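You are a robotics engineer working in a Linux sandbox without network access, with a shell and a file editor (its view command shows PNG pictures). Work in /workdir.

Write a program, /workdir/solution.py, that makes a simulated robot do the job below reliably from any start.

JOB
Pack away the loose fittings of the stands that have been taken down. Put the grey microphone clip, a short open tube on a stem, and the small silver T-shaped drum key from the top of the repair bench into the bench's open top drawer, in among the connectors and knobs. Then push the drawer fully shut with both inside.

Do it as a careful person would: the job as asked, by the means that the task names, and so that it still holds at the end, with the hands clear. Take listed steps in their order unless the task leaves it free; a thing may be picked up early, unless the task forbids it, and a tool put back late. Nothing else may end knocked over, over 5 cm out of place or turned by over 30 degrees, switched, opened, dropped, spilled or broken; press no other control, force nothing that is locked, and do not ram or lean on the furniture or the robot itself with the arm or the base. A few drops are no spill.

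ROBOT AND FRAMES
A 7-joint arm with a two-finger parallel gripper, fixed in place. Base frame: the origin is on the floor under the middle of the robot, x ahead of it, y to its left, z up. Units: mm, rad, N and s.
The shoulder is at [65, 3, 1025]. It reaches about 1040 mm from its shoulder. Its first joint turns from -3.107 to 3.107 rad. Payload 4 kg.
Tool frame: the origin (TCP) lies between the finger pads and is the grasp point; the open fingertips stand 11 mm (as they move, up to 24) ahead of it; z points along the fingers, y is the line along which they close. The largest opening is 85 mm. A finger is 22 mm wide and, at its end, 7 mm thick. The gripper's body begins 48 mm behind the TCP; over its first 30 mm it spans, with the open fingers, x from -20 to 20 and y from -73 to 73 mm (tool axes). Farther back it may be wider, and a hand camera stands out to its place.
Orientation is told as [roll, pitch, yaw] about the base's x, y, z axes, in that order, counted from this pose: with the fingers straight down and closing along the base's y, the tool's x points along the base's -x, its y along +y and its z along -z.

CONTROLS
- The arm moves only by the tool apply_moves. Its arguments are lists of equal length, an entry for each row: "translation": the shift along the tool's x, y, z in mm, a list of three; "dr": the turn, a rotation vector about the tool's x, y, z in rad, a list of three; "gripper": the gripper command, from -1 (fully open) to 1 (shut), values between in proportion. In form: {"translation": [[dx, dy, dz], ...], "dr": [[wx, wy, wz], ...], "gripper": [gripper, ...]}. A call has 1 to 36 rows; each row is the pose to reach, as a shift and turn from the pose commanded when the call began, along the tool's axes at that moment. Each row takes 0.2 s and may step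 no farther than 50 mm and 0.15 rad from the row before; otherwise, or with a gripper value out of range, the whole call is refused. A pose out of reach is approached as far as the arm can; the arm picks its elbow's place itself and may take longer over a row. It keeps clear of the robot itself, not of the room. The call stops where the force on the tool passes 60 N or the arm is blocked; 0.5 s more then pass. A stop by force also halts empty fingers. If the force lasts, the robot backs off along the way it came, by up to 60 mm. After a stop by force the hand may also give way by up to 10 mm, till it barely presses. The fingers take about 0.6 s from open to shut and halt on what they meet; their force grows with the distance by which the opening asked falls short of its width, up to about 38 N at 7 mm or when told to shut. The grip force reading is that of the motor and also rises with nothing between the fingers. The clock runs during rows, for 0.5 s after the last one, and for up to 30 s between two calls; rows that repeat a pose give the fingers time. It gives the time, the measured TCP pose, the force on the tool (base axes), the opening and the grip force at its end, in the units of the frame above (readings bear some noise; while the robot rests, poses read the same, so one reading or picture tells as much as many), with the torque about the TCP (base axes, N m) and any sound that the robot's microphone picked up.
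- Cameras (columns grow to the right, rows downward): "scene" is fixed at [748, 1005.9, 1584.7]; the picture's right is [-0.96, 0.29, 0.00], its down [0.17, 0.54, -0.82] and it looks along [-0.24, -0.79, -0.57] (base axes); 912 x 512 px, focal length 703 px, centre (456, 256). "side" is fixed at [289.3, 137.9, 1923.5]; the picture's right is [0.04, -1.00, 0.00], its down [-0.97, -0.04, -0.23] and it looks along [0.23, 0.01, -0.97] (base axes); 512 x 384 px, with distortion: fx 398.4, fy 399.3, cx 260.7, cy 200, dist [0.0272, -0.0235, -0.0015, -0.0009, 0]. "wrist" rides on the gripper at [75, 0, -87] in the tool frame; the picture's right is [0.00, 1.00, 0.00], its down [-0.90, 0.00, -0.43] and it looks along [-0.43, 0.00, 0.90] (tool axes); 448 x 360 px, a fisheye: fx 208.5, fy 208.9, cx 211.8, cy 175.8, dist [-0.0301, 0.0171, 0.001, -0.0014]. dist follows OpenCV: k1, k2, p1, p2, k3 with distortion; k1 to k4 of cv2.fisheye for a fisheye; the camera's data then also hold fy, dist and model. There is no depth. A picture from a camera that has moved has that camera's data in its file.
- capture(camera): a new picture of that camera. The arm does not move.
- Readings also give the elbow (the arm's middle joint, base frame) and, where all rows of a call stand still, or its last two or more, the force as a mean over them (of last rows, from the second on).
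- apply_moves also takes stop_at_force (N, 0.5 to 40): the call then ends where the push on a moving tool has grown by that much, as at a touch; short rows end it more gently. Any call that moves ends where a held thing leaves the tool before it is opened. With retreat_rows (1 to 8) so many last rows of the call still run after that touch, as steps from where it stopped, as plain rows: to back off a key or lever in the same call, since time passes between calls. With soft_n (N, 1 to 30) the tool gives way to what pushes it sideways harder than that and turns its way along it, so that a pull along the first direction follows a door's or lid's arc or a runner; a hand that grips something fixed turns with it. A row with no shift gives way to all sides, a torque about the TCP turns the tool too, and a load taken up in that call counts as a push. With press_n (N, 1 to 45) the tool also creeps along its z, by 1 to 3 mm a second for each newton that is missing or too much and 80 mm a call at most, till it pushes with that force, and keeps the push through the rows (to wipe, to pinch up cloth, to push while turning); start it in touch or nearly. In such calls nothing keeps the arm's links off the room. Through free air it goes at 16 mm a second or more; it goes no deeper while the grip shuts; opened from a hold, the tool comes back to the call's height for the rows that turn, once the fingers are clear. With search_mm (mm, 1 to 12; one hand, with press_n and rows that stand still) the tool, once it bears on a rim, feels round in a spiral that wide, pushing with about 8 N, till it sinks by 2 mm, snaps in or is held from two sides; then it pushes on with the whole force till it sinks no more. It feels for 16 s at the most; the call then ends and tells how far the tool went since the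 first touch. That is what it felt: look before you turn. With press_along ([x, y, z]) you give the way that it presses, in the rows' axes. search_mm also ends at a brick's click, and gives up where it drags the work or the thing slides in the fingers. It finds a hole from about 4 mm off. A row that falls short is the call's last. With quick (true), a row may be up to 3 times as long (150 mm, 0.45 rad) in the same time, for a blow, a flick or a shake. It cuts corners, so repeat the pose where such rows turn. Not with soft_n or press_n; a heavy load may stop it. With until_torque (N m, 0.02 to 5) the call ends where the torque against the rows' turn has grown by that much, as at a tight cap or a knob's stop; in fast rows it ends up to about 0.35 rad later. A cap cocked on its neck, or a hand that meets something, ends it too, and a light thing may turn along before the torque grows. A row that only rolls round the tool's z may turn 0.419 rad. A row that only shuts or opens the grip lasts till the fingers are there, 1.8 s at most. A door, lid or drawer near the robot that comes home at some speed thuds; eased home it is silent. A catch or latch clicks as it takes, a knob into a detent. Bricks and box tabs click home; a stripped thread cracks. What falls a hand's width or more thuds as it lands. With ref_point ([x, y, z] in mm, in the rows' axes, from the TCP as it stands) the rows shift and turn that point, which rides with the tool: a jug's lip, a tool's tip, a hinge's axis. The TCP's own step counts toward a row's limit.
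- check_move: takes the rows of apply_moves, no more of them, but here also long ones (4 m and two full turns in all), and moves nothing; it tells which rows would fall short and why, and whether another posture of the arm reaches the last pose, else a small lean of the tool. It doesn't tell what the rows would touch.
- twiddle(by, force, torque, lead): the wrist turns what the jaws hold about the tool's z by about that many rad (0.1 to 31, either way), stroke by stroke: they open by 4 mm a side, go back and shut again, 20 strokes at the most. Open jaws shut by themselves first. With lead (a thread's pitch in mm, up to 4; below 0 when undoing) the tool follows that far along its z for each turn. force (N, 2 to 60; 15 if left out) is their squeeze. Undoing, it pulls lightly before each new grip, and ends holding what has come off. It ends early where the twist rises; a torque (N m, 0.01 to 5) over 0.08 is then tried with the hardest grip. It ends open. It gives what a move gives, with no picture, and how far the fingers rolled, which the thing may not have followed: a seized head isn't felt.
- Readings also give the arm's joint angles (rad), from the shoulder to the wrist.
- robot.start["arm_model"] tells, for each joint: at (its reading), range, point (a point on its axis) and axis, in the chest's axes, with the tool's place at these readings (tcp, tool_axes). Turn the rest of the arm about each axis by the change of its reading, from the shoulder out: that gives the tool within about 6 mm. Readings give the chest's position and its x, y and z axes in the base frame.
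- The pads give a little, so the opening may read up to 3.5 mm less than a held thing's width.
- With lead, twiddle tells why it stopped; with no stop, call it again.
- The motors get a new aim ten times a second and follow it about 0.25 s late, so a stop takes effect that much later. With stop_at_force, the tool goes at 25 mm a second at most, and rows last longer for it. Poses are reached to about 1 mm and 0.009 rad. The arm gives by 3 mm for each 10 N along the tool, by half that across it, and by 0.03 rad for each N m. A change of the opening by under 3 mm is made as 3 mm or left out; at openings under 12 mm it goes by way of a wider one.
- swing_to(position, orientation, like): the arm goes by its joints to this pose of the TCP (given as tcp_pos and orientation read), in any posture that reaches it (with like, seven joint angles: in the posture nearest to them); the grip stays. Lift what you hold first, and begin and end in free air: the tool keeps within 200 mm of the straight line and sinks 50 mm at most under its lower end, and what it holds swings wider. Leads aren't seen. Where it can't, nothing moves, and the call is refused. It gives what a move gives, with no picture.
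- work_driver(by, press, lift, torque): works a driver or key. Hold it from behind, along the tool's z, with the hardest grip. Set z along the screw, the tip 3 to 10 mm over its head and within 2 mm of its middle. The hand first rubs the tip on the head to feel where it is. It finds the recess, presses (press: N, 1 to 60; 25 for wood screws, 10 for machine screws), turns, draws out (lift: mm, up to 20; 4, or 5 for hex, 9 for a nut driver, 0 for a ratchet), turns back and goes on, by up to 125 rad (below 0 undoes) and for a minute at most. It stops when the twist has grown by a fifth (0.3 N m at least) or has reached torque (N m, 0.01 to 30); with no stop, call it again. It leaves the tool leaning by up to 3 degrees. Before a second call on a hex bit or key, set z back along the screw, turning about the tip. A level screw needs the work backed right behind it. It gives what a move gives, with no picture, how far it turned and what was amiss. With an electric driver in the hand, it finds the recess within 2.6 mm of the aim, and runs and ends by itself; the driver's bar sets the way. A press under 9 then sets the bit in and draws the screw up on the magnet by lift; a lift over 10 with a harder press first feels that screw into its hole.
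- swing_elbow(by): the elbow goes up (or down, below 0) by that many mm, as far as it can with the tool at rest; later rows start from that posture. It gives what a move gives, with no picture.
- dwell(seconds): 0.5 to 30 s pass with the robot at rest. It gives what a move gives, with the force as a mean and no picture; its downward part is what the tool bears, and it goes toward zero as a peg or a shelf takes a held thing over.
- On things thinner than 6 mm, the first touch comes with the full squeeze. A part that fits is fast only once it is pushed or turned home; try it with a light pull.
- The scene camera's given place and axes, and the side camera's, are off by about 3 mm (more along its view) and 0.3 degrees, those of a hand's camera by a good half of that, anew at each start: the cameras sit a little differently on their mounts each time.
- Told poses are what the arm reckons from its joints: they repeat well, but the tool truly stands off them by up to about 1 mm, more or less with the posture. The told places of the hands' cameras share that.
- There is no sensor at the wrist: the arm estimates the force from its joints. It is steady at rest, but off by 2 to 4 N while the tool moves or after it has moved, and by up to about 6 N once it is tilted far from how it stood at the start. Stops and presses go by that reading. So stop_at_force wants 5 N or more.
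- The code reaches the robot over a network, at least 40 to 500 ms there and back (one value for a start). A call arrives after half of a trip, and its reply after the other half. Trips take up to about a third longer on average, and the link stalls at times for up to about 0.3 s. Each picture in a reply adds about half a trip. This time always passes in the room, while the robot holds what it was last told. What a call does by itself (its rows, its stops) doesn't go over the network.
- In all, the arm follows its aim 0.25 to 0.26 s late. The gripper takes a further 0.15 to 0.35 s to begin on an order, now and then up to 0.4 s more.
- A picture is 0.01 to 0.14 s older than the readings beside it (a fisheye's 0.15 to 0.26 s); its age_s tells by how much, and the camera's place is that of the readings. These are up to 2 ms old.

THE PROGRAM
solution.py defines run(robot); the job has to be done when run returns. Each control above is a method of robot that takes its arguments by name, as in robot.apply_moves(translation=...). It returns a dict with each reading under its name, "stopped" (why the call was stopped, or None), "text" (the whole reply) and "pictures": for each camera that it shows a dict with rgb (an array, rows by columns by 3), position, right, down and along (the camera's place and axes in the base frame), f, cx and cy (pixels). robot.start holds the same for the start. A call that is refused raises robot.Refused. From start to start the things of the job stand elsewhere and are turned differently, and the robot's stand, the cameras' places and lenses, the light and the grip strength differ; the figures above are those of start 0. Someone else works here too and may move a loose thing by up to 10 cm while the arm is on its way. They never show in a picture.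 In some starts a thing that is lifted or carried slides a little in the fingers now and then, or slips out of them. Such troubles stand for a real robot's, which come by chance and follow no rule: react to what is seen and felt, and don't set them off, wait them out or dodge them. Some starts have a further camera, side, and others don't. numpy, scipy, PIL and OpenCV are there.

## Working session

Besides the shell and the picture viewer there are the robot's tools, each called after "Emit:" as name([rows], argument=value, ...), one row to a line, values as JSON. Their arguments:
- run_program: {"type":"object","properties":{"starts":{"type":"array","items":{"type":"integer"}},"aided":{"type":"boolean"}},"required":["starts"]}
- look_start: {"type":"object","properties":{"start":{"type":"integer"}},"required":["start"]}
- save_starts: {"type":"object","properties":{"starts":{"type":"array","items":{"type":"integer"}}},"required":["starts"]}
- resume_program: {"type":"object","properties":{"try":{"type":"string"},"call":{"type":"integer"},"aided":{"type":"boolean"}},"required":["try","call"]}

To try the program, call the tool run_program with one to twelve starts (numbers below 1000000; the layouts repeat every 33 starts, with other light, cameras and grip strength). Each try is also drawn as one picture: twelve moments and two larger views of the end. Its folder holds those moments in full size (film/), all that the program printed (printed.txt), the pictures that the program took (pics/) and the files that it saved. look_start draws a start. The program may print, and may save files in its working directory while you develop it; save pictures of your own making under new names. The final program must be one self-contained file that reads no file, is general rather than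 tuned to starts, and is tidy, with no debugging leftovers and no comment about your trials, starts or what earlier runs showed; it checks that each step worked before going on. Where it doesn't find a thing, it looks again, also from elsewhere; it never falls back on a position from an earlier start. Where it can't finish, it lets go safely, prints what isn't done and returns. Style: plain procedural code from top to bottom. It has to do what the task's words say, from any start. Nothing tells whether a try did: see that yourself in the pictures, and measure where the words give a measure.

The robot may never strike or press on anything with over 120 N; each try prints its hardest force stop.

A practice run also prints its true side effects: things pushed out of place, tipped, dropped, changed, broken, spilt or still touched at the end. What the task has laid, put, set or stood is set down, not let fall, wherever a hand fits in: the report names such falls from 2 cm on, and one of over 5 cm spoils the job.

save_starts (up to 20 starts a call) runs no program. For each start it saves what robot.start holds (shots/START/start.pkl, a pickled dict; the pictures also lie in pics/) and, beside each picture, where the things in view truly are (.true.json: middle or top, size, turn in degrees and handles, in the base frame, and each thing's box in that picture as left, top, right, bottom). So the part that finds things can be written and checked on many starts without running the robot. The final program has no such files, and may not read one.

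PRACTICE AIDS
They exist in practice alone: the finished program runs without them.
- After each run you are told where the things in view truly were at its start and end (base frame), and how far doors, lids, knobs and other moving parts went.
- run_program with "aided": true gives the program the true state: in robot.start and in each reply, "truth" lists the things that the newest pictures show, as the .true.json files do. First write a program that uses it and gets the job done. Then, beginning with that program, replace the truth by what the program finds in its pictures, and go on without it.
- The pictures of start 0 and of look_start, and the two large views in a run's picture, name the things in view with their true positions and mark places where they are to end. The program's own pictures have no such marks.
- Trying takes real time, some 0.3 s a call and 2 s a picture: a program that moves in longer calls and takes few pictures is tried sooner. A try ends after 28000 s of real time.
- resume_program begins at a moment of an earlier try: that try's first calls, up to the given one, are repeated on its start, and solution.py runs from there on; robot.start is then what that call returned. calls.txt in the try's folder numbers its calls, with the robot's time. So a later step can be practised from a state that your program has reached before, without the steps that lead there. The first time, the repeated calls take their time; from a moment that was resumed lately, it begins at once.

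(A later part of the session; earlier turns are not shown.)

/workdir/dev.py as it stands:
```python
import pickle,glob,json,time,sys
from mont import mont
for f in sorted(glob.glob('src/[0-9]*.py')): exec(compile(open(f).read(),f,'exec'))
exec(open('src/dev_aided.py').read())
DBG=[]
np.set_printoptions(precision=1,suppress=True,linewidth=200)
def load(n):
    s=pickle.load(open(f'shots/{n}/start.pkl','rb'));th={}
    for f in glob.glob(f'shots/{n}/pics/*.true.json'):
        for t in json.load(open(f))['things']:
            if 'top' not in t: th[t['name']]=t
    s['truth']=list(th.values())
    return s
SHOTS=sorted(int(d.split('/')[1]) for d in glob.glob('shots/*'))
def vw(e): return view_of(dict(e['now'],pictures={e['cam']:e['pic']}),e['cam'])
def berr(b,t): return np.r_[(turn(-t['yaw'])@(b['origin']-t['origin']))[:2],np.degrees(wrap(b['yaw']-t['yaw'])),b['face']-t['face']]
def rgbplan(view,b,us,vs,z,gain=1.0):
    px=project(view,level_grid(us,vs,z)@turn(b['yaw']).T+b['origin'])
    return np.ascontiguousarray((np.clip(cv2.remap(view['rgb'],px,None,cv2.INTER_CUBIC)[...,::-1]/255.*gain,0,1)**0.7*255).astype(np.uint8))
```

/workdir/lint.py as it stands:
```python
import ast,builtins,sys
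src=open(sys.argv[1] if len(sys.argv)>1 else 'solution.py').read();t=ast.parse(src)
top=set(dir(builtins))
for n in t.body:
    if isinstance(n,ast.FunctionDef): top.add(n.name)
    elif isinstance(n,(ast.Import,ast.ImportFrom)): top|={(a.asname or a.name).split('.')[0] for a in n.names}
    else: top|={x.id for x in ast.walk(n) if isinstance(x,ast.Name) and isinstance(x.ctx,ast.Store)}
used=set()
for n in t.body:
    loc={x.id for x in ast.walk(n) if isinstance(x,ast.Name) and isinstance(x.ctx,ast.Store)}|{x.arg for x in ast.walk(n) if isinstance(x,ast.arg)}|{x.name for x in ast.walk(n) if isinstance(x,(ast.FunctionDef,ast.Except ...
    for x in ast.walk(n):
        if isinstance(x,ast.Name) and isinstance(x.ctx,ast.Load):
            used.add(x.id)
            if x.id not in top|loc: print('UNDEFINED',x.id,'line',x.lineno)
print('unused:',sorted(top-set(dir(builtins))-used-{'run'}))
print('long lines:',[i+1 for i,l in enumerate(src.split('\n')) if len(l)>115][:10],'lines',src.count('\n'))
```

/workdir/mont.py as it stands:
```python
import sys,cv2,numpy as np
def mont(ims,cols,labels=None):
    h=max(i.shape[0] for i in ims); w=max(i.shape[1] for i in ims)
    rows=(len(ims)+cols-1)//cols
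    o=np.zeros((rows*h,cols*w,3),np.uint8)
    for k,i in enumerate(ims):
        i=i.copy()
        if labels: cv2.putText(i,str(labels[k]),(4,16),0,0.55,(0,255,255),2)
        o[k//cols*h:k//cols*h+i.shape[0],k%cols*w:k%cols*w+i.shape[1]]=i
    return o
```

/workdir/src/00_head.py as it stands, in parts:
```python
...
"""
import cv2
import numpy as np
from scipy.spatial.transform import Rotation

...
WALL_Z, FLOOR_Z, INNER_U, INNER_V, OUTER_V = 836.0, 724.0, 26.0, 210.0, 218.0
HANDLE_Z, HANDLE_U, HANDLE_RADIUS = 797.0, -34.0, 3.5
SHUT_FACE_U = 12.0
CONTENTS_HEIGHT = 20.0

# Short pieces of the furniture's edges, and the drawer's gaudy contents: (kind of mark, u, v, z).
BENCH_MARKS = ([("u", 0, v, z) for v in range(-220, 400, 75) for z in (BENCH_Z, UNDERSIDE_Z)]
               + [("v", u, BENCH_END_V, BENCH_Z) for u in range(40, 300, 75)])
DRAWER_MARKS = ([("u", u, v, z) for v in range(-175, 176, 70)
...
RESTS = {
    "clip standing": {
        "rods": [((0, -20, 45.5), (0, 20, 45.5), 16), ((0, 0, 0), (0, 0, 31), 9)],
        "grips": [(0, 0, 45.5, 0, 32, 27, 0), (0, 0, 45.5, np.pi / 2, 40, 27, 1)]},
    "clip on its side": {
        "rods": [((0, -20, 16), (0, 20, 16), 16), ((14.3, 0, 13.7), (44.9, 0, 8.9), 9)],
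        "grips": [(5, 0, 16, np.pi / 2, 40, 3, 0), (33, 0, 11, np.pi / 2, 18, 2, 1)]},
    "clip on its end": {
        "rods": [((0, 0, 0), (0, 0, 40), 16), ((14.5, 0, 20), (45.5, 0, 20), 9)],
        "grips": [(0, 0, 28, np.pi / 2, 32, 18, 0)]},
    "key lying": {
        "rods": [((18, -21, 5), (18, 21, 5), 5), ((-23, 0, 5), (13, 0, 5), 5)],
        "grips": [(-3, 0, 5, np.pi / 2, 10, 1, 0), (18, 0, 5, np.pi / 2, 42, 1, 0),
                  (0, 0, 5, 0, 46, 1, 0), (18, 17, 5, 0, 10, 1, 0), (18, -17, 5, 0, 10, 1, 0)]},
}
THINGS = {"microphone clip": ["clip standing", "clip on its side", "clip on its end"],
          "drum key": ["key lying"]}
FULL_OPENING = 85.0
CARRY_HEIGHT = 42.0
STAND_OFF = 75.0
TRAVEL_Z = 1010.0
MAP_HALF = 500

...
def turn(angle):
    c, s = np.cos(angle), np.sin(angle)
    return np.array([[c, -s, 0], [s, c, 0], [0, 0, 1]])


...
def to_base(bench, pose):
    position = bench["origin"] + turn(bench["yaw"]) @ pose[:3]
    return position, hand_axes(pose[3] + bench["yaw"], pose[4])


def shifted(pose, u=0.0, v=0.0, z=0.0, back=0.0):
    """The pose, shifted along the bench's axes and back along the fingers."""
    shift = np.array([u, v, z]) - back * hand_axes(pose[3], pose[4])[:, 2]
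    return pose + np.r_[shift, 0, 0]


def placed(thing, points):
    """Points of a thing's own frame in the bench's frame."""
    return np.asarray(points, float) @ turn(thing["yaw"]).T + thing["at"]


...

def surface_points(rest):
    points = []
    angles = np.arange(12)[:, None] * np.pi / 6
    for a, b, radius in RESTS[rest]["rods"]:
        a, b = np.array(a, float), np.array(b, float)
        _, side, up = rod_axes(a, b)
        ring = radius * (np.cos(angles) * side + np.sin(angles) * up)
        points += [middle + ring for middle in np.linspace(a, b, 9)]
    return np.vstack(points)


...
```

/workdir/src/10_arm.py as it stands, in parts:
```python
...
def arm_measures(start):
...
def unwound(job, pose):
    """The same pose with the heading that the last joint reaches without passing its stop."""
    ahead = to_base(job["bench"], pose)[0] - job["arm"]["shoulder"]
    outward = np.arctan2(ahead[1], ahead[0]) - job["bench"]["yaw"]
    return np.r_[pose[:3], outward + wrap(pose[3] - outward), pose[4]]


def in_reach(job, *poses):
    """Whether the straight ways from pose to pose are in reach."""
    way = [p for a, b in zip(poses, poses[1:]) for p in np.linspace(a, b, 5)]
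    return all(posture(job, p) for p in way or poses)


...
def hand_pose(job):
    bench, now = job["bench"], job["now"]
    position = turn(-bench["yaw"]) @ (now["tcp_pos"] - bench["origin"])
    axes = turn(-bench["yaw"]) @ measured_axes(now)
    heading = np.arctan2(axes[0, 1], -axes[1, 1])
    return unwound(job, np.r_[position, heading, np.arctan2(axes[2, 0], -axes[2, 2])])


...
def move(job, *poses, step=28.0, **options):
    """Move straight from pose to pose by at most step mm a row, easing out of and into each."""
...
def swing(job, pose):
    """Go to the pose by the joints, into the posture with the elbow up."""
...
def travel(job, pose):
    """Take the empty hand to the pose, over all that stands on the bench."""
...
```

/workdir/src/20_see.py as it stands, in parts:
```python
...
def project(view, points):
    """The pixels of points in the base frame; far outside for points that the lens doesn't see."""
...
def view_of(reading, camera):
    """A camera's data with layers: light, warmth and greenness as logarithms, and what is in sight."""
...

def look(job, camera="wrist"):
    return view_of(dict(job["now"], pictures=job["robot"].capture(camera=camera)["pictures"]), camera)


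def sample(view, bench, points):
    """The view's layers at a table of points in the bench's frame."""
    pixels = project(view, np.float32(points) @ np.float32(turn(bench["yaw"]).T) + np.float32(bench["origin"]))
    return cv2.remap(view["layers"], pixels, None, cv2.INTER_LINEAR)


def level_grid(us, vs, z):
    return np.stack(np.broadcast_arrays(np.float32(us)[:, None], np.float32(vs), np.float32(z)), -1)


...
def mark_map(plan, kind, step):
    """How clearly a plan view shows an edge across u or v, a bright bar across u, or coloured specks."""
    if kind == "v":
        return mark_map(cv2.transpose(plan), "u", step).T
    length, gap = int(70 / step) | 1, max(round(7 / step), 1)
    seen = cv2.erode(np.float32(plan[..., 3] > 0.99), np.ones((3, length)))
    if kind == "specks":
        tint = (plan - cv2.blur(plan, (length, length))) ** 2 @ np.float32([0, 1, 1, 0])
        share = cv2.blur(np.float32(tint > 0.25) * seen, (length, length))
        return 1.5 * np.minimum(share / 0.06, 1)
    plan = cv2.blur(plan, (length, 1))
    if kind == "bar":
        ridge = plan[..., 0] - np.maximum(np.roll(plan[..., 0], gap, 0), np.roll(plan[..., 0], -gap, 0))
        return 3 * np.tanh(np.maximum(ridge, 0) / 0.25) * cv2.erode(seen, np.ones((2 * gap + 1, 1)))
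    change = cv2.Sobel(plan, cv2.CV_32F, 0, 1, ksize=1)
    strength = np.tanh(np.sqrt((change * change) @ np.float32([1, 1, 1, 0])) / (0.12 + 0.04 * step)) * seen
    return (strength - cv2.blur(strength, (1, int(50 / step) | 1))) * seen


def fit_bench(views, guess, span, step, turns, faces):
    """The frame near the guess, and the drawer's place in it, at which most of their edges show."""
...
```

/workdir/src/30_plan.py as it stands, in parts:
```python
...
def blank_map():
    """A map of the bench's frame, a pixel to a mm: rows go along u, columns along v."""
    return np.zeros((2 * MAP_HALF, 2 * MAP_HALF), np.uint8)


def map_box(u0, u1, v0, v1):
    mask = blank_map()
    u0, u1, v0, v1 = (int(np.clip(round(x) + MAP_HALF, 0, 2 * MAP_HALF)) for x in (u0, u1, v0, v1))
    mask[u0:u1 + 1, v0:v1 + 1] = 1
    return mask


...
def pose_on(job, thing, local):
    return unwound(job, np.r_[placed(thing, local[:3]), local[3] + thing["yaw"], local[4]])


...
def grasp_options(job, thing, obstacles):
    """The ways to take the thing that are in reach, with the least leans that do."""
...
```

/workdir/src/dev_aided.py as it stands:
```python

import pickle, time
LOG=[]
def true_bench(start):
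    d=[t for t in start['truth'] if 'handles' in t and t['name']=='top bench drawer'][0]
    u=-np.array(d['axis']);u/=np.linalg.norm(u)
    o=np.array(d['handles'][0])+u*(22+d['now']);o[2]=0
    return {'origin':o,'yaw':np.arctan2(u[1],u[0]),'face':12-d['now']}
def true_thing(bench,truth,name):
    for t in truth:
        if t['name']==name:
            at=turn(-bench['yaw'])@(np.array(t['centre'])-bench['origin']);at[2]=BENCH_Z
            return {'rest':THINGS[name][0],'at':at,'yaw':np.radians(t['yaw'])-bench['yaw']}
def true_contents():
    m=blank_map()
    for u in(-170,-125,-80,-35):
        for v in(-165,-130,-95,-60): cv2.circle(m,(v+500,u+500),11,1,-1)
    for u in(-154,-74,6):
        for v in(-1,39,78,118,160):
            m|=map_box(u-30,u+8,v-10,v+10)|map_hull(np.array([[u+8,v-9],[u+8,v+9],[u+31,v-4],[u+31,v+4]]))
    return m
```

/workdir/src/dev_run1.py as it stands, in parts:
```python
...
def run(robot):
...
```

```bash
cd /workdir && sed -i 's/return 1.5 \* np.minimum(share \/ 0.06, 1)/return np.minimum(share \/ 0.06, 1)/' src/20_see.py && cat > t_fine.py <<'E'
exec(open('dev.py').read())
rng=np.random.default_rng(0)
for r in sorted(glob.glob('runs/00[68]*/log.pkl')):
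    L=pickle.load(open(r,'rb'));t=L[0]['bench'];V=[vw(L[0]),vw(L[1])];t0=time.time()
    g={'origin':t['origin']+np.r_[rng.uniform(-12,12,2),0],'yaw':t['yaw']+rng.uniform(-.03,.03),'face':-238+rng.uniform(-10,10)}
    b=fit_bench(V,g,24,2,np.radians(np.arange(-3,3.1,.5)),(g['face']-24,g['face']+24))
    print(r[5:19],berr(b,t),'%.1f %.1fs'%(b['score'],time.time()-t0))
# crops of things
ims=[]
for r in sorted(glob.glob('runs/00[68]*/log.pkl')):
    L=pickle.load(open(r,'rb'))
    for e in L:
        if e['tag'] in('survey','survey2','standoff drum key'):
            t=true_thing(e['bench'],e['truth'],'drum key')
            if t: ims.append(cv2.resize(rgbplan(vw(e),e['bench'],t['at'][0]+np.arange(50,-50,-1),t['at'][1]+np.arange(50,-50,-1),906),(150,150)))
for r in sorted(glob.glob('runs/00[68]*/log.pkl')):
    L=pickle.load(open(r,'rb'))
    for e in L:
        if e['tag'] in('survey','standoff microphone clip','grasp microphone clip'):
            t=true_thing(e['bench'],e['truth'],'microphone clip')
            if t: ims.append(cv2.resize(rgbplan(vw(e),e['bench'],t['at'][0]+np.arange(50,-50,-1),t['at'][1]+np.arange(50,-50,-1),945),(150,150)))
cv2.imwrite('v/a.png',mont(ims,12))
E
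timeout 500 python3 -u t_fine.py
```

```text
006_start0/log [-0.6  2.5 -0.6  0. ] 22.0 2.8s
006_start1/log [-0.4 -2.1  0.4 28. ] 25.2 2.4s
008_start1335/ [ 1.1 -5.6  0.1 -2. ] 29.7 2.8s
008_start2669/ [ 2.   0.1  0.3 -2. ] 31.5 2.6s
008_start3303/ [-1.3  0.9  0.3 -2. ] 28.1 2.5s
008_start5284/ [-1.3 -1.   0.1 -2. ] 27.1 2.5s
008_start6606/ [ 8.7  1.3  1.2 32. ] 28.9 2.7s
008_start9910/ [ 5.7 -2.6  0.6 20. ] 30.9 2.6s
```

View /workdir/v/a.png

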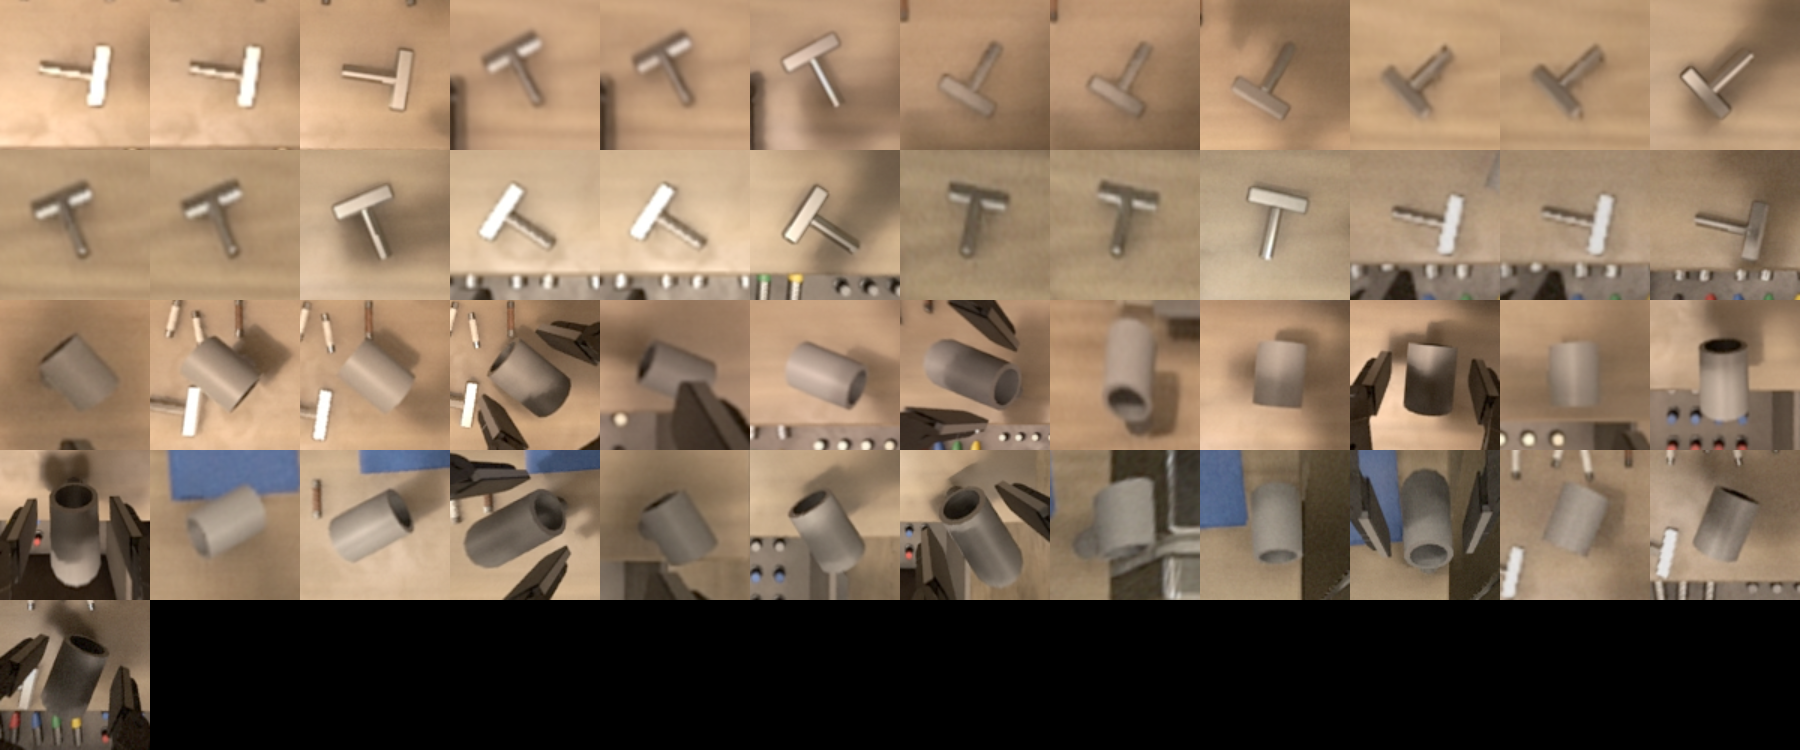

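```bash
cd /workdir && cat > src/22_things.py <<'E'


# ---------------------------------------------------------------- finding the things

def eye_of(view, bench):
    return turn(-bench["yaw"]) @ (view["position"] - bench["origin"])


def edge_field(image):
    """The cosine and sine of twice the direction in which the image changes, times the change squared."""
    du, dv = (cv2.Sobel(image, cv2.CV_32F, *order, scale=1 / 8).reshape(*image.shape[:2], -1)
              for order in ((0, 1), (1, 0)))
    return np.dstack([(du * du - dv * dv).sum(2), 2 * (du * dv).sum(2), (du * du + dv * dv).sum(2)])


def clues(plan, wood, step):
    """Of a plan view: the edges' directions and strength, how far from grey it is, and what is in sight."""
    seen = cv2.erode(np.float32(plan[..., 3] > 0.99), np.ones((3, 3)))
    field = edge_field(plan[..., :3] * np.float32([1, 1, 0.5]))
    field /= field[..., 2:] + (P['m0'] * step) ** 2
    tint = np.minimum(np.hypot(plan[..., 1] - wood[1] + P['grey'], plan[..., 2] - wood[2] - P['gg']) / P['grey'], 1.5)
    return np.dstack([field, tint]) * seen[..., None], seen


def pattern(thing, eye, level, step):
    """The weights that the clues get around the thing, as the eye sees it on a level plane."""
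    half = int(RESTS[thing["rest"]]["span"] / step)
    shape = np.zeros((2 * half + 1, 2 * half + 1), np.uint8)
    for rod in np.split(placed(thing, surface_points(thing["rest"])), 2):
        flat = eye[:2] + (rod[:, :2] - eye[:2]) * (eye[2] - level) / (eye[2] - rod[:, 2:])
        corners = np.rint(16 * ((flat - thing["at"][:2]) / step + half))[:, ::-1].astype(np.int32)
        cv2.fillConvexPoly(shape, cv2.convexHull(corners), 255, cv2.LINE_8, 4)
    field = edge_field(cv2.GaussianBlur(shape / np.float32(255), (0, 0), 0.9))
    field /= field[..., 2].sum()
    inner = np.float32(cv2.distanceTransform(shape, cv2.DIST_L2, 3) * step > 3)
    ring = np.float32(abs(cv2.distanceTransform(255 - shape, cv2.DIST_L2, 3) * step - 7) < 3)
    inner, ring = inner / inner.sum(), ring / ring.sum()
    k = P[thing["rest"].split()[0]]
    weights = np.dstack([field[..., :2], -k[0] * ring - k[1] * inner, -k[2] * inner])
    return weights, field[..., 2]


def match(job, view, rest, middle, reach, yaws, step):
    """The best fit of a resting thing within reach of the middle, with its score."""
    level = middle[2] + RESTS[rest]["level"]
    count, eye = int(reach / step), eye_of(view, job["bench"])
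    half = count + int(RESTS[rest]["span"] / step)
    line = np.arange(-half, half + 1) * step
    found, seen = clues(sample(view, job["bench"], level_grid(middle[0] + line, middle[1] + line, level)),
                        job["wood"], step)
    best = {"rest": rest, "at": middle, "yaw": 0.0, "score": -1.0}
    for yaw in yaws if seen.any() else []:
        weights, outline = pattern({"rest": rest, "at": middle, "yaw": yaw}, eye, level, step)
        share = cv2.matchTemplate(seen, outline, cv2.TM_CCORR)
        scores = cv2.matchTemplate(found, weights, cv2.TM_CCORR) / np.maximum(share, 0.8)
        row, column = np.unravel_index(scores.argmax(), scores.shape)
        if scores[row, column] > best["score"]:
            best = {"rest": rest, "at": middle + np.array([row - count, column - count, 0]) * step, "yaw": yaw,
                    "score": scores[row, column]}
    return best


def refine(job, view, thing):
    for reach, spread, step in ((6, 15, 1.0), (2, 3, 0.5)):
        yaws = thing["yaw"] + np.radians(np.linspace(-spread, spread, 7))
        thing = match(job, view, thing["rest"], thing["at"], reach, yaws, step)
    return thing


def search(job, view, rest, area, z):
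    """The best fits, each refined, of a thing that rests at the height z in the area (u0, u1, v0, v1)."""
    tiles = [np.array([u, v, z]) for u in np.arange(area[0], area[1], 70) + 35
             for v in np.arange(area[2], area[3], 70) + 35]
    yaws = np.radians(np.arange(0, RESTS[rest]["period"], 15))
    fits = sorted((match(job, view, rest, tile, 36, yaws, 1.5) for tile in tiles), key=lambda fit: -fit["score"])
    return sorted((refine(job, view, fit) for fit in fits[:5]), key=lambda fit: -fit["score"])
E
python3 - <<'E'
s=open('src/00_head.py').read()
s=s.replace('''    "clip standing": {
''','''    "clip standing": {
        "level": 45.5, "span": 56, "period": 180,
''').replace('''    "clip on its side": {
''','''    "clip on its side": {
        "level": 16, "span": 60, "period": 360,
''').replace('''    "clip on its end": {
''','''    "clip on its end": {
        "level": 20, "span": 60, "period": 360,
''').replace('''    "key lying": {
''','''    "key lying": {
        "level": 5, "span": 42, "period": 360,
''').replace('''(18, 0, 5, np.pi / 2, 42, 1, 0),
                  (0, 0, 5, 0, 46, 1, 0), (18, 17, 5, 0, 10, 1, 0), (18, -17, 5, 0, 10, 1, 0)]},''','''(18, 0, 5, np.pi / 2, 42, 1, 0),
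                  (0, 0, 5, 0, 46, 1, 0)]},''')
s=s.replace('''def surface_points(rest):
    points = []
    angles = np.arange(12)[:, None] * np.pi / 6''','''@cache
def surface_points(rest):
    points = []
    angles = np.arange(16)[:, None] * np.pi / 8''').replace("import cv2\n","from functools import cache\n\nimport cv2\n")
open('src/00_head.py','w').write(s)
E
cat >> dev.py <<'E'
P={'m0':0.02,'grey':0.4,'gg':0.0,'clip':(0.0,0.3,0.4),'key':(0.5,0,0.1)}
def wood_of(v,b):
    p=sample(v,b,level_grid(np.arange(10,300,4),np.arange(-250,200,4),900));return np.median(p[p[...,3]>.99],0)
def terr(f,t,per): 
    d=np.degrees(f['yaw']-t['yaw']);return np.r_[(f['at']-t['at'])[:2],(d+per/2)%per-per/2]
E
cat > t_col.py <<'E'
exec(open('dev.py').read())
for r in sorted(glob.glob('runs/00[68]*/log.pkl')):
    L=pickle.load(open(r,'rb'));b=L[0]['bench'];w=wood_of(vw(L[0]),b);o=[]
    for e in L:
        if e['tag'] in('survey','standoff microphone clip','drawer after microphone clip'):
            t=true_thing(b,e['truth'],'microphone clip')
            if not t: continue
            p=sample(vw(e),b,level_grid(t['at'][0]+np.arange(-8,9),t['at'][1]+np.arange(-8,9),945 if 'after' not in e['tag'] else 769));o.append(np.round(np.median(p.reshape(-1,4),0)-w,2)[:3].tolist())
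    p=sample(vw(L[1]),b,level_grid(np.arange(-180,-50),np.arange(-35,-25),724))
    print(r[5:19],np.round(w[:3].astype(float),2).tolist(),[[round(x,2) for x in a] for a in o],'floor',[round(float(x),2) for x in (np.median(p.reshape(-1,4),0)-w)[:3]])
E
python3 t_col.py
```

```text
006_start0/log [4.94, 0.64, 0.05] [[-0.3, -0.26, -0.04], [-0.03, -0.26, -0.05], [0.12, -0.28, -0.04], [0.06, -0.28, -0.05]] floor [-0.26, -0.19, -0.06]
006_start1/log [4.92, 0.56, 0.01] [[-0.3, -0.25, -0.05], [0.17, -0.28, -0.05], [0.14, -0.29, -0.05]] floor [-0.2, -0.19, -0.07]
008_start1335/ [4.84, 0.61, 0.03] [[0.08, -0.28, -0.06], [-0.1, -0.27, -0.05], [0.13, -0.29, -0.05]] floor [-0.17, -0.21, -0.06]
008_start2669/ [4.92, 0.57, 0.06] [[-0.09, -0.26, -0.06], [-0.01, -0.28, -0.06], [0.08, -0.28, -0.06]] floor [-0.29, -0.2, -0.08]
008_start3303/ [4.82, 0.53, 0.07] [[0.15, -0.29, -0.05], [0.28, -0.29, -0.05], [0.32, -0.3, -0.06]] floor [-0.13, -0.2, -0.07]
008_start5284/ [4.94, 0.52, 0.08] [[-0.48, -0.27, -0.05], [-0.26, -0.27, -0.06], [0.08, -0.29, -0.06]] floor [-0.19, -0.21, -0.07]
008_start6606/ [4.69, 0.47, 0.09] [[0.13, -0.29, -0.04], [0.12, -0.28, -0.05], [0.28, -0.29, -0.04]] floor [-0.27, -0.22, -0.06]
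008_start9910/ [4.68, 0.53, 0.06] [[0.23, -0.3, -0.05], [-0.14, -0.27, -0.06], [0.26, -0.3, -0.05]] floor [-0.21, -0.21, -0.06]
```

```bash
cd /workdir && sed -i "s/'grey':0.4,'gg':0.0/'grey':0.28,'gg':-0.05/" dev.py && sed -i 's/np.float32(\[1, 1, 0.5\])/np.float32([1, 2, 1])/' src/22_things.py && cat > t_det.py <<'E'
exec(open('dev.py').read())
for r in sorted(glob.glob('runs/00[68]*/log.pkl'))[int(sys.argv[1])::2]:
    L=pickle.load(open(r,'rb'));b=L[0]['bench'];job={'bench':b,'wood':wood_of(vw(L[0]),b)}
    for name in THINGS:
        rest=THINGS[name][0];per=RESTS[rest]['period'];line=r[9:19]+' '+name[-4:]
        for e in L:
            t=true_thing(b,e['truth'] or [],name)
            if not t: continue
            if e['tag']=='survey':
                t0=time.time();F=search(job,vw(e),rest,(-10,330,-270,220),900.)
                oth=[f['score'] for f in F if np.linalg.norm(f['at']-t['at'])>20]
                line+=' S %s %.2f/%.2f %.1fs'%(terr(F[0],t,per),F[0]['score'],max(oth,default=0),time.time()-t0)
            if e['tag'] in('standoff '+name,'grasp '+name):
                f=refine(job,vw(e),match(job,vw(e),rest,t['at']+[3,-2,0],20,np.radians(np.arange(0,per,15)),1.5))
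                line+=' | %s %.2f'%(terr(f,t,per),f['score'])
        print(line)
E
timeout 560 python3 -u t_det.py 0 > a.txt & timeout 560 python3 -u t_det.py 1 > b.txt; wait; cat a.txt b.txt | sed 's/  */ /g'
```

```text
start0/log clip S [ 2. -0.5 1. ] 0.62/0.24 15.1s | [1. 1. 0.] 0.41 | [-0.5 1. -1. ] 0.62 | [-0.5 0.5 0. ] 0.44
start0/log key S [3.5 2. 1. ] 0.49/0.19 20.8s | [0. 0. 0.] 0.54 | [ 0.5 -1. 3. ] 0.35
start1335/ clip S [ 2. -2. 3.] 0.62/0.31 14.2s | [ 0.5 -2.5 0. ] 0.69 | [-0.5 -3. 0. ] 0.36
start1335/ key S [ 2.5 -3. -3. ] 0.51/0.17 21.4s | [ 0.5 1. -1. ] 0.49 | [ 1.5 1. -2. ] 0.28
start3303/ clip S [0.5 1. 0. ] 0.67/0.30 14.4s | [ 0.5 1. -1. ] 0.67 | [ 0.5 0.5 -1. ] 0.43
start3303/ key S [1. 2.5 1. ] 0.48/0.20 21.4s | [-0.5 1. 1. ] 0.43 | [-2.5 0. 0. ] 0.32
start6606/ clip S [ 3. 1.5 -2. ] 0.63/0.35 14.9s | [-1. -0.5 -1. ] 0.65 | [-1. -1. 0.] 0.46
start6606/ key S [2.5 2. 0. ] 0.40/0.18 20.0s | [-0.5 2.5 0. ] 0.48 | [0. 3. 3.] 0.28
start1/log clip S [2. 1. 2.] 0.55/0.27 14.8s | [-0.5 -2.5 -1. ] 0.69 | [-1. -3.5 2. ] 0.51
start1/log key S [1. 1. 0.] 0.48/0.21 20.7s | [0. 0.5 0. ] 0.57 | [-0.5 0.5 1. ] 0.31
start2669/ clip S [ 0.4 1.1 -2. ] 0.65/0.34 15.5s | [0.5 1.5 0. ] 0.52 | [-2. 0.5 1. ] 0.30
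start2669/ key S [2.2 0.7 1. ] 0.43/0.21 20.9s | [ 1. 1. -1.] 0.38 | [-13.5 12.5 89. ] 0.27
start5284/ clip S [-1. 0. -1.] 0.58/0.28 14.3s | [-2. 0. 0.] 0.57 | [-1.5 -0.5 0. ] 0.28
start5284/ key S [ 0. 0.5 -1. ] 0.61/0.22 21.1s | [-2.5 -1. 0. ] 0.56 | [-2.5 -2. 0. ] 0.56
start9910/ clip S [ 3.2 -0.1 0. ] 0.62/0.37 14.5s | [ 2.5 -0.5 -0. ] 0.57 | [ 1.5 0. -1. ] 0.30
start9910/ key S [ 4.4 0.6 -2. ] 0.38/0.17 19.8s | [ 0. -2.5 0. ] 0.34 | [ 0.5 -1.5 0. ] 0.25
```

```bash
cd /workdir && cat > t_p.py <<'E'
exec(open('dev.py').read())
import cProfile,pstats
L=pickle.load(open('runs/008_start9910/log.pkl','rb'));b=L[0]['bench'];job={'bench':b,'wood':wood_of(vw(L[0]),b)};v=vw(L[0])
cProfile.run("search(job,v,'key lying',(-10,330,-270,220),900.)",'p.out')
pstats.Stats('p.out').sort_stats('tottime').print_stats(8)
print(cv2.getNumThreads())
E
python3 t_p.py | tail -16 | cut -c1-150
```

```text
   Ordered by: internal time
   List reduced from 125 to 8 due to restriction <8>

   ncalls  tottime  percall  cumtime  percall filename:lineno(function)
     1820   18.755    0.010   18.755    0.010 {matchTemplate}
      910    0.174    0.000    0.669    0.001 src/22_things.py:25(pattern)
       45    0.102    0.002   19.687    0.437 src/22_things.py:43(match)
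     1820    0.071    0.000    0.071    0.000 {distanceTransform}
     5642    0.069    0.000    0.069    0.000 {method 'reduce' of 'numpy.ufunc' objects}
      955    0.055    0.000    0.194    0.000 src/22_things.py:9(edge_field)
      910    0.037    0.000    0.057    0.000 src/00_head.py:91(placed)


2
```

```bash
cd /workdir && python3 - <<'E'
s=open('src/22_things.py').read()
s=s.replace("return np.dstack([field, tint]) * seen[..., None], seen","return np.array([*cv2.split(field), tint, seen]) * seen")
s=s.replace('''    weights = np.dstack([field[..., :2], -k[0] * ring - k[1] * inner, -k[2] * inner])
    return weights, field[..., 2]''','''    return np.array([field[..., 0], field[..., 1], -k[0] * ring - k[1] * inner, -k[2] * inner, field[..., 2]])''')
a=s.index("    found, seen = clues(");b=s.index("        row, column = np.unravel")
s=s[:a]+'''    plan = sample(view, job["bench"], level_grid(middle[0] + line, middle[1] + line, level))
    size = [fft.next_fast_len(len(line), real=True)] * 2
    spectrum = fft.rfft2(clues(plan, job["wood"], step), size)
    best = {"rest": rest, "at": middle, "yaw": 0.0, "score": -1.0}
    for yaw in yaws if plan[..., 3].any() else []:
        weights = pattern({"rest": rest, "at": middle, "yaw": yaw}, eye, level, step)
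        product = spectrum * fft.rfft2(weights, size).conj()
        total, in_sight = fft.irfft2([product[:4].sum(0), product[4]], size)[:, :2 * count + 1, :2 * count + 1]
        scores = total / np.maximum(in_sight, 0.8)
'''+s[b:]
open('src/22_things.py','w').write(s)
s=open('src/00_head.py').read()
s=s.replace("from scipy.spatial","from scipy import fft\nfrom scipy.spatial")
open('src/00_head.py','w').write(s)
E
python3 t_p.py | tail -16 | cut -c1-150 | head -9; timeout 560 python3 -u t_det.py 0 > a.txt & timeout 560 python3 -u t_det.py 1 > b.txt; wait; cat a.txt b.txt | sed 's/  */ /g' | head -4
```

```text
   Ordered by: internal time
   List reduced from 161 to 8 due to restriction <8>

   ncalls  tottime  percall  cumtime  percall filename:lineno(function)
      955    0.267    0.000    0.267    0.000 {built-in method scipy.fft._pocketfft.pypocketfft.r2c}
      910    0.145    0.000    0.513    0.001 src/22_things.py:25(pattern)
      910    0.123    0.000    0.123    0.000 {built-in method scipy.fft._pocketfft.pypocketfft.c2r}
     6552    0.089    0.000    0.089    0.000 {method 'reduce' of 'numpy.ufunc' objects}
start0/log clip S [ 2. -0.5 1. ] 0.62/0.24 1.1s | [1. 1. 0.] 0.41 | [-0.5 1. -1. ] 0.62 | [-0.5 0.5 0. ] 0.44
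start0/log key S [3.5 2. 1. ] 0.49/0.19 1.5s | [0. 0. 0.] 0.54 | [ 0.5 -1. 3. ] 0.35
start1335/ clip S [ 2. -2. 3.] 0.62/0.31 1.0s | [ 0.5 -2.5 0. ] 0.69 | [-0.5 -3. 0. ] 0.36
start1335/ key S [ 2.5 -3. -3. ] 0.51/0.17 1.1s | [ 0.5 1. -1. ] 0.49 | [ 1.5 1. -2. ] 0.28
```

```bash
cd /workdir && python3 - <<'E'
exec(open('dev.py').read())
seen={}
for n in SHOTS:
    s=load(n);b=true_bench(s)
    if abs(b['yaw'])>0.01: continue
    for t in s['truth']:
        if 'centre' in t and t['name'] not in seen and 'size' in t:
            seen[t['name']]=1;c=np.array(t['centre'])-b['origin']
            if c[2]>850 and 'fuse' not in t['name'][-4:]: print(t['name'],c,t['size'],t.get('yaw'),t.get('foot_top_z'))
E
```

```text
microphone clip [  73. -173.  931.] [32.0, 40.0, 62.0] -47.0 [900.0, 961.0]
drum key [ 53. -25. 905.] [46.0, 42.0, 10.0] -98.0 [900.0, 910.0]
```

```bash
cd /workdir && python3 - <<'E'
exec(open('dev.py').read())
ims=[]
for n in (0,201):
    s=load(n);b=true_bench(s);v=view_of(s,'scene');im=np.ascontiguousarray(v['rgb'][...,::-1]*1.3).clip(0,255).astype(np.uint8)
    def box(u0,u1,v0,v1,z0,z1,c):
        C=np.array([[u,w,z] for u in(u0,u1) for w in(v0,v1) for z in(z0,z1)],float)
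        q=project(v,C@turn(b['yaw']).T+b['origin']).round().astype(int)
        for i in range(8):
            for j in range(i):
                if bin(i^j).count('1')==1: cv2.line(im,tuple(q[i]),tuple(q[j]),c,1)
    box(310,470,-170,-30,900,978,(0,255,0));box(230,600,-800,-335,860,1135,(0,255,255));box(330,600,100,450,900,1010,(255,255,0))
    ims.append(im)
cv2.imwrite('v/a.png',mont(ims,2))
E
```

```text
(no output)
```

View /workdir/v/a.png

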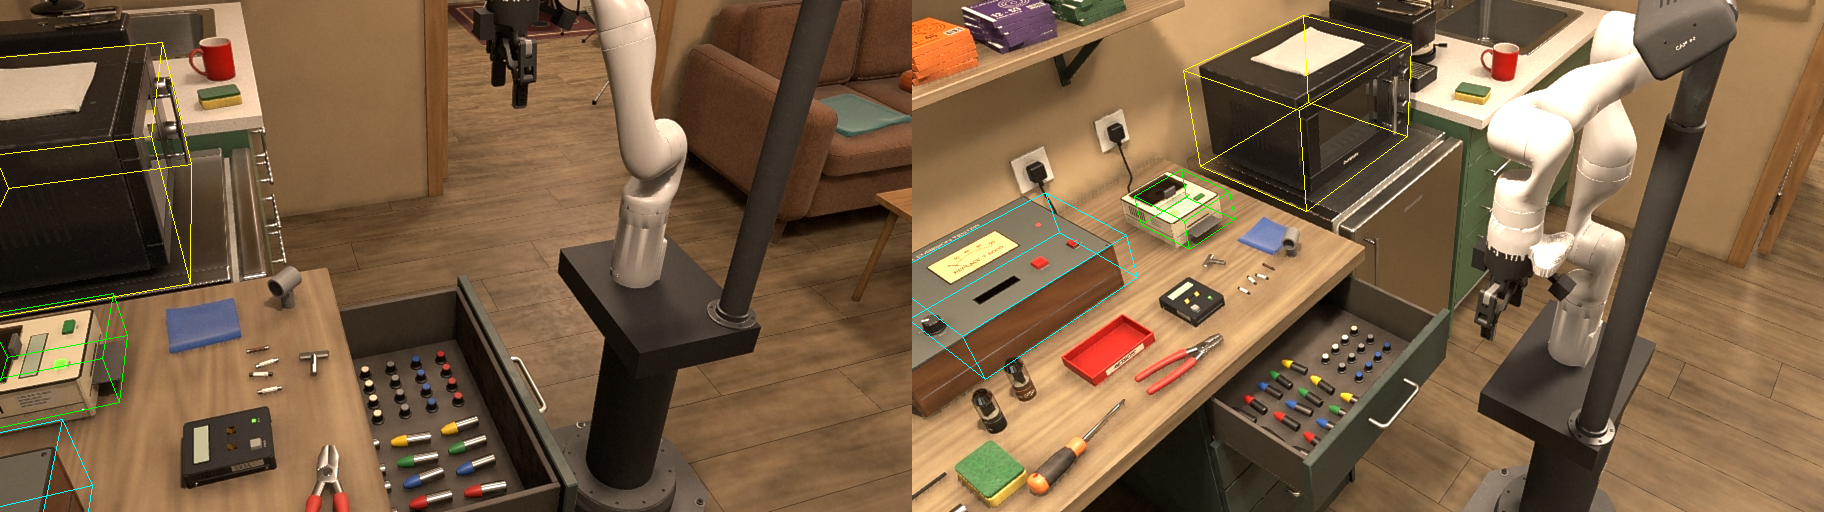

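```bash
cd /workdir && python3 - <<'E'
s=open('src/00_head.py').read()
s=s.replace('''CONTENTS_HEIGHT = 20.0
''','''CONTENTS_HEIGHT = 20.0

# The appliances behind and beside the working part of the bench: (u0, u1, v0, v1, top).
APPLIANCES = [(312, 500, -500, 500, 990), (230, 500, -500, -315, 1160)]
''')
s=s.replace("STAND_OFF = 75.0\n","STAND_OFF = 75.0\nVIEW_DISTANCE = 190.0\n")
open('src/00_head.py','w').write(s)
s=open('src/20_see.py').read()
s=s.replace('''def look(job, camera="wrist"):
    return view_of(dict(job["now"], pictures=job["robot"].capture(camera=camera)["pictures"]), camera)
''','''def remounted(view, mount):
    """The view with its camera turned and shifted by the mount's error, given in the camera's axes."""
    axes = np.array([view["right"], view["down"], view["along"]])
    right, down, along = Rotation.from_rotvec(mount[:3]).as_matrix() @ axes
    return dict(view, right=right, down=down, along=along, position=view["position"] + mount[3:] @ axes)


def look(job):
    """A picture from the wrist, taken once the arm has come to rest."""
    job["now"] = job["robot"].dwell(seconds=0.5)
    reading = dict(job["now"], pictures=job["robot"].capture(camera="wrist")["pictures"])
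    return remounted(view_of(reading, "wrist"), job["mount"])
''')
s+='''

def coloured_spots(view, bench):
    """The middles of the coloured spots in the drawer, as points of the base frame at their usual height."""
    corner = np.array([bench["face"] + INNER_U, -INNER_V, FLOOR_Z + 13])
    plan = sample(view, bench, level_grid(np.arange(corner[0], 0), np.arange(-INNER_V, INNER_V), corner[2]))
    tint = np.linalg.norm(plan[..., 1:3] - np.median(plan[..., 1:3], (0, 1)), axis=2)
    hidden = cv2.dilate(np.uint8(plan[..., 3] < 0.99), np.ones((7, 7)), borderValue=1)
    count, labels, stats, middles = cv2.connectedComponentsWithStats(np.uint8(tint > 0.45))
    whole = [i for i in range(1, count) if 60 < stats[i, cv2.CC_STAT_AREA] < 700 and not hidden[labels == i].any()]
    return (np.c_[middles[whole, ::-1], np.zeros(len(whole))] + corner) @ turn(bench["yaw"]).T + bench["origin"]


def mount_error(views, bench):
    """The wrist camera's turn and shift that make its rays to the same spots meet."""
    spots = [coloured_spots(view, bench) for view in views]
    anchors = max(spots, key=len)
    rays, paired = np.zeros((len(anchors), len(views), 3)), np.zeros((len(anchors), len(views)))
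    for i, (view, own) in enumerate(zip(views, spots)):
        if len(own):
            apart = np.linalg.norm(anchors[:, None] - own, axis=2)
            ray = (own[apart.argmin(1)] - view["position"]) @ np.array([view["right"], view["down"], view["along"]]).T
            rays[:, i], paired[:, i] = ray / np.linalg.norm(ray, axis=1)[:, None], apart.min(1) < 14
    rays, paired = rays[paired.sum(1) > 1], paired[paired.sum(1) > 1]
    if len(rays) < 5:
        return np.zeros(6)
    spread = np.array([0.005, 0.005, 0.005, 2, 2, 2.5])

    def misses(scaled):
        moved = [remounted(view, scaled * spread) for view in views]
        eyes = np.array([view["position"] for view in moved])
        ways = np.einsum("svi,vij->svj", rays, [[view["right"], view["down"], view["along"]] for view in moved])
        across = (np.eye(3) - ways[..., None] * ways[..., None, :]) * paired[..., None, None]
        points = np.linalg.solve(across.sum(1), np.einsum("svij,vj->si", across, eyes)[..., None])[..., 0]
        return np.r_[np.einsum("svij,svj->svi", across, points[:, None] - eyes).ravel(), scaled]

    return least_squares(misses, np.zeros(6), loss="soft_l1", f_scale=0.7).x * spread


def handle_place(view, bench):
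    """Where along u the drawer's handle shows, or None."""
    us = np.arange(-430.0, 10)
    clearness = mark_map(sample(view, bench, level_grid(us, np.arange(-40, 41), HANDLE_Z)), "bar", 1)[:, 40]
    return us[clearness > clearness.max() - 0.2].mean() if clearness.max() > 2 else None


def contents_map(views, bench):
    """Where the drawer's floor isn't bare in any of the views."""
    us, vs = np.arange(round(bench["face"]), 40), np.arange(-INNER_V, INNER_V)
    taken = np.zeros((len(us), len(vs)), np.uint8)
    for height in (3, 10):
        bare = np.zeros_like(taken)
        for view in views:
            plan = sample(view, bench, level_grid(us, vs, FLOOR_Z + height))
            floor = (cv2.medianBlur(np.uint8(np.clip(plan[..., :3] * 35 + 50, 0, 255)), 61) - 49.5) / 35
            odd = np.linalg.norm((plan[..., :3] - floor) * [1, 1.5, 1], axis=2) > P['odd']
            odd |= edge_field(plan[..., :3])[..., 2] > P['edge'] ** 2
            odd = ndimage.binary_fill_holes(cv2.morphologyEx(np.uint8(odd), cv2.MORPH_CLOSE, disc(3)))
            bare |= ~odd & (plan[..., 3] > 0.99)
        taken |= cv2.morphologyEx(1 - bare, cv2.MORPH_OPEN, disc(2))
    mask = blank_map() + 1
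    mask[np.ix_(us + MAP_HALF, vs + MAP_HALF)] = taken
    return mask
'''
open('src/20_see.py','w').write(s)
s=open('src/00_head.py').read()
s=s.replace("from scipy import fft\n","from scipy import fft, ndimage\nfrom scipy.optimize import least_squares\n")
open('src/00_head.py','w').write(s)
s=open('src/30_plan.py').read()
s=s.replace('''def map_box(''','''def disc(radius):
    return cv2.getStructuringElement(cv2.MORPH_ELLIPSE, (2 * radius + 1, 2 * radius + 1))


def map_box(''')
open('src/30_plan.py','w').write(s)
E
cat > src/dev_views.py <<'E'


def snap(job,tag):
    job['now']=job['robot'].dwell(seconds=0.5)
    r=job['robot'].capture(camera='wrist')
    LOG.append({'tag':tag,'cam':'wrist','pic':r['pictures']['wrist'],'truth':r.get('truth'),'now':{k:v for k,v in job['now'].items() if k not in('pictures','truth','arm_model')},'bench':dict(job['bench'])})
    return r
def run(robot):
    s=robot.start;b=true_bench(s);pickle.dump(dict(s),open('start.pkl','wb'))
    job={'robot':robot,'now':s,'bench':b,'arm':arm_measures(s),'opening':FULL_OPENING}
    survey=unwound(job,np.array([0,-70,1090,0,np.radians(28)]))
    swing(job,survey);truth=snap(job,'survey')['truth']+s['truth']
    first=True
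    for heading,leans in((90,(5,15,25,35)),(0,(30,20,40)),(-90,(0,-10,-20,-30))):
        for lean in leans:
            p=unwound(job,shifted(np.r_[-115,-10,FLOOR_Z+10,np.radians([heading,lean])],back=VIEW_DISTANCE))
            if in_reach(job,p): break
        else: print('none',heading);continue
        ok=travel(job,p) if first else move(job,p);first=False
        print(heading,lean,ok,np.round(hand_pose(job)-p,1),end=' ')
        snap(job,'drawer')
    for name in THINGS:
        t=true_thing(b,truth,name);o=grasp_options(job,t,[])[0];g=pose_on(job,t,o['local'])
        travel(job,shifted(g,back=STAND_OFF));snap(job,'standoff '+name)
    pickle.dump(LOG,open('log.pkl','wb'))
E
cat src/00_head.py src/10_arm.py src/30_plan.py src/dev_aided.py src/dev_views.py > solution.py; python3 lint.py
python3 - <<'E'
exec(open('/workdir/dev.py').read())
for n in range(33):
    s=load(n);b=true_bench(s);job={'now':s,'bench':b,'arm':arm_measures(s)};o=[];ps=[]
    for heading,leans in((90,(5,15,25,35)),(0,(30,20,40)),(-90,(0,-10,-20,-30))):
        for lean in leans:
            p=unwound(job,shifted(np.r_[-115,-10,FLOOR_Z+10,np.radians([heading,lean])],back=VIEW_DISTANCE))
            if in_reach(job,p): o.append(lean);ps.append(p);break
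        else: o.append(None)
    print(n,o,in_reach(job,*ps),end='; ')
E
```

```text
unused: ['APPLIANCES', 'BENCH_MARKS', 'CONTENTS_HEIGHT', 'DRAWER_MARKS', 'HANDLE_RADIUS', 'SHUT_FACE_U', 'choose_place', 'disc', 'fft', 'footprint', 'furniture', 'least_squares', 'ndimage', 'set_opening', 'time', 'true_contents']
long lines: [447] lines 466
0 [5, 30, 0] True; 1 [5, 30, 0] True; 2 [5, 30, 0] True; 3 [5, 30, 0] True; 4 [5, 30, 0] True; 5 [5, 30, 0] True; 6 [5, 30, 0] True; 7 [5, 30, 0] True; 8 [5, 30, 0] True; 9 [5, 30, 0] True; 10 [5, 30, 0] True; 11 [5, 30, 0] True; 12 [5, 30, 0] True; 13 [5, 30, 0] True; 14 [5, 30, 0] True; 15 [5, 30, -20] True; 16 [5, 30, 0] True; 17 [5, 30, 0] True; 18 [5, 30, 0] True; 19 [5, 30, 0] True; 20 [5, 30, 0] True; 21 [5, 30, 0] True; 22 [5, 30, 0] True; 23 [5, 30, 0] True; 24 [5, 30, 0] True; 25 [5, 30, 0] True; 26 [5, 30, 0] True; 27 [5, 30, 0] True; 28 [5, 30, 0] True; 29 [5, 30, 0] True; 30 [5, 30, 0] True; 31 [5, 30, 0] True; 32 [5, 30, 0] True; 
```

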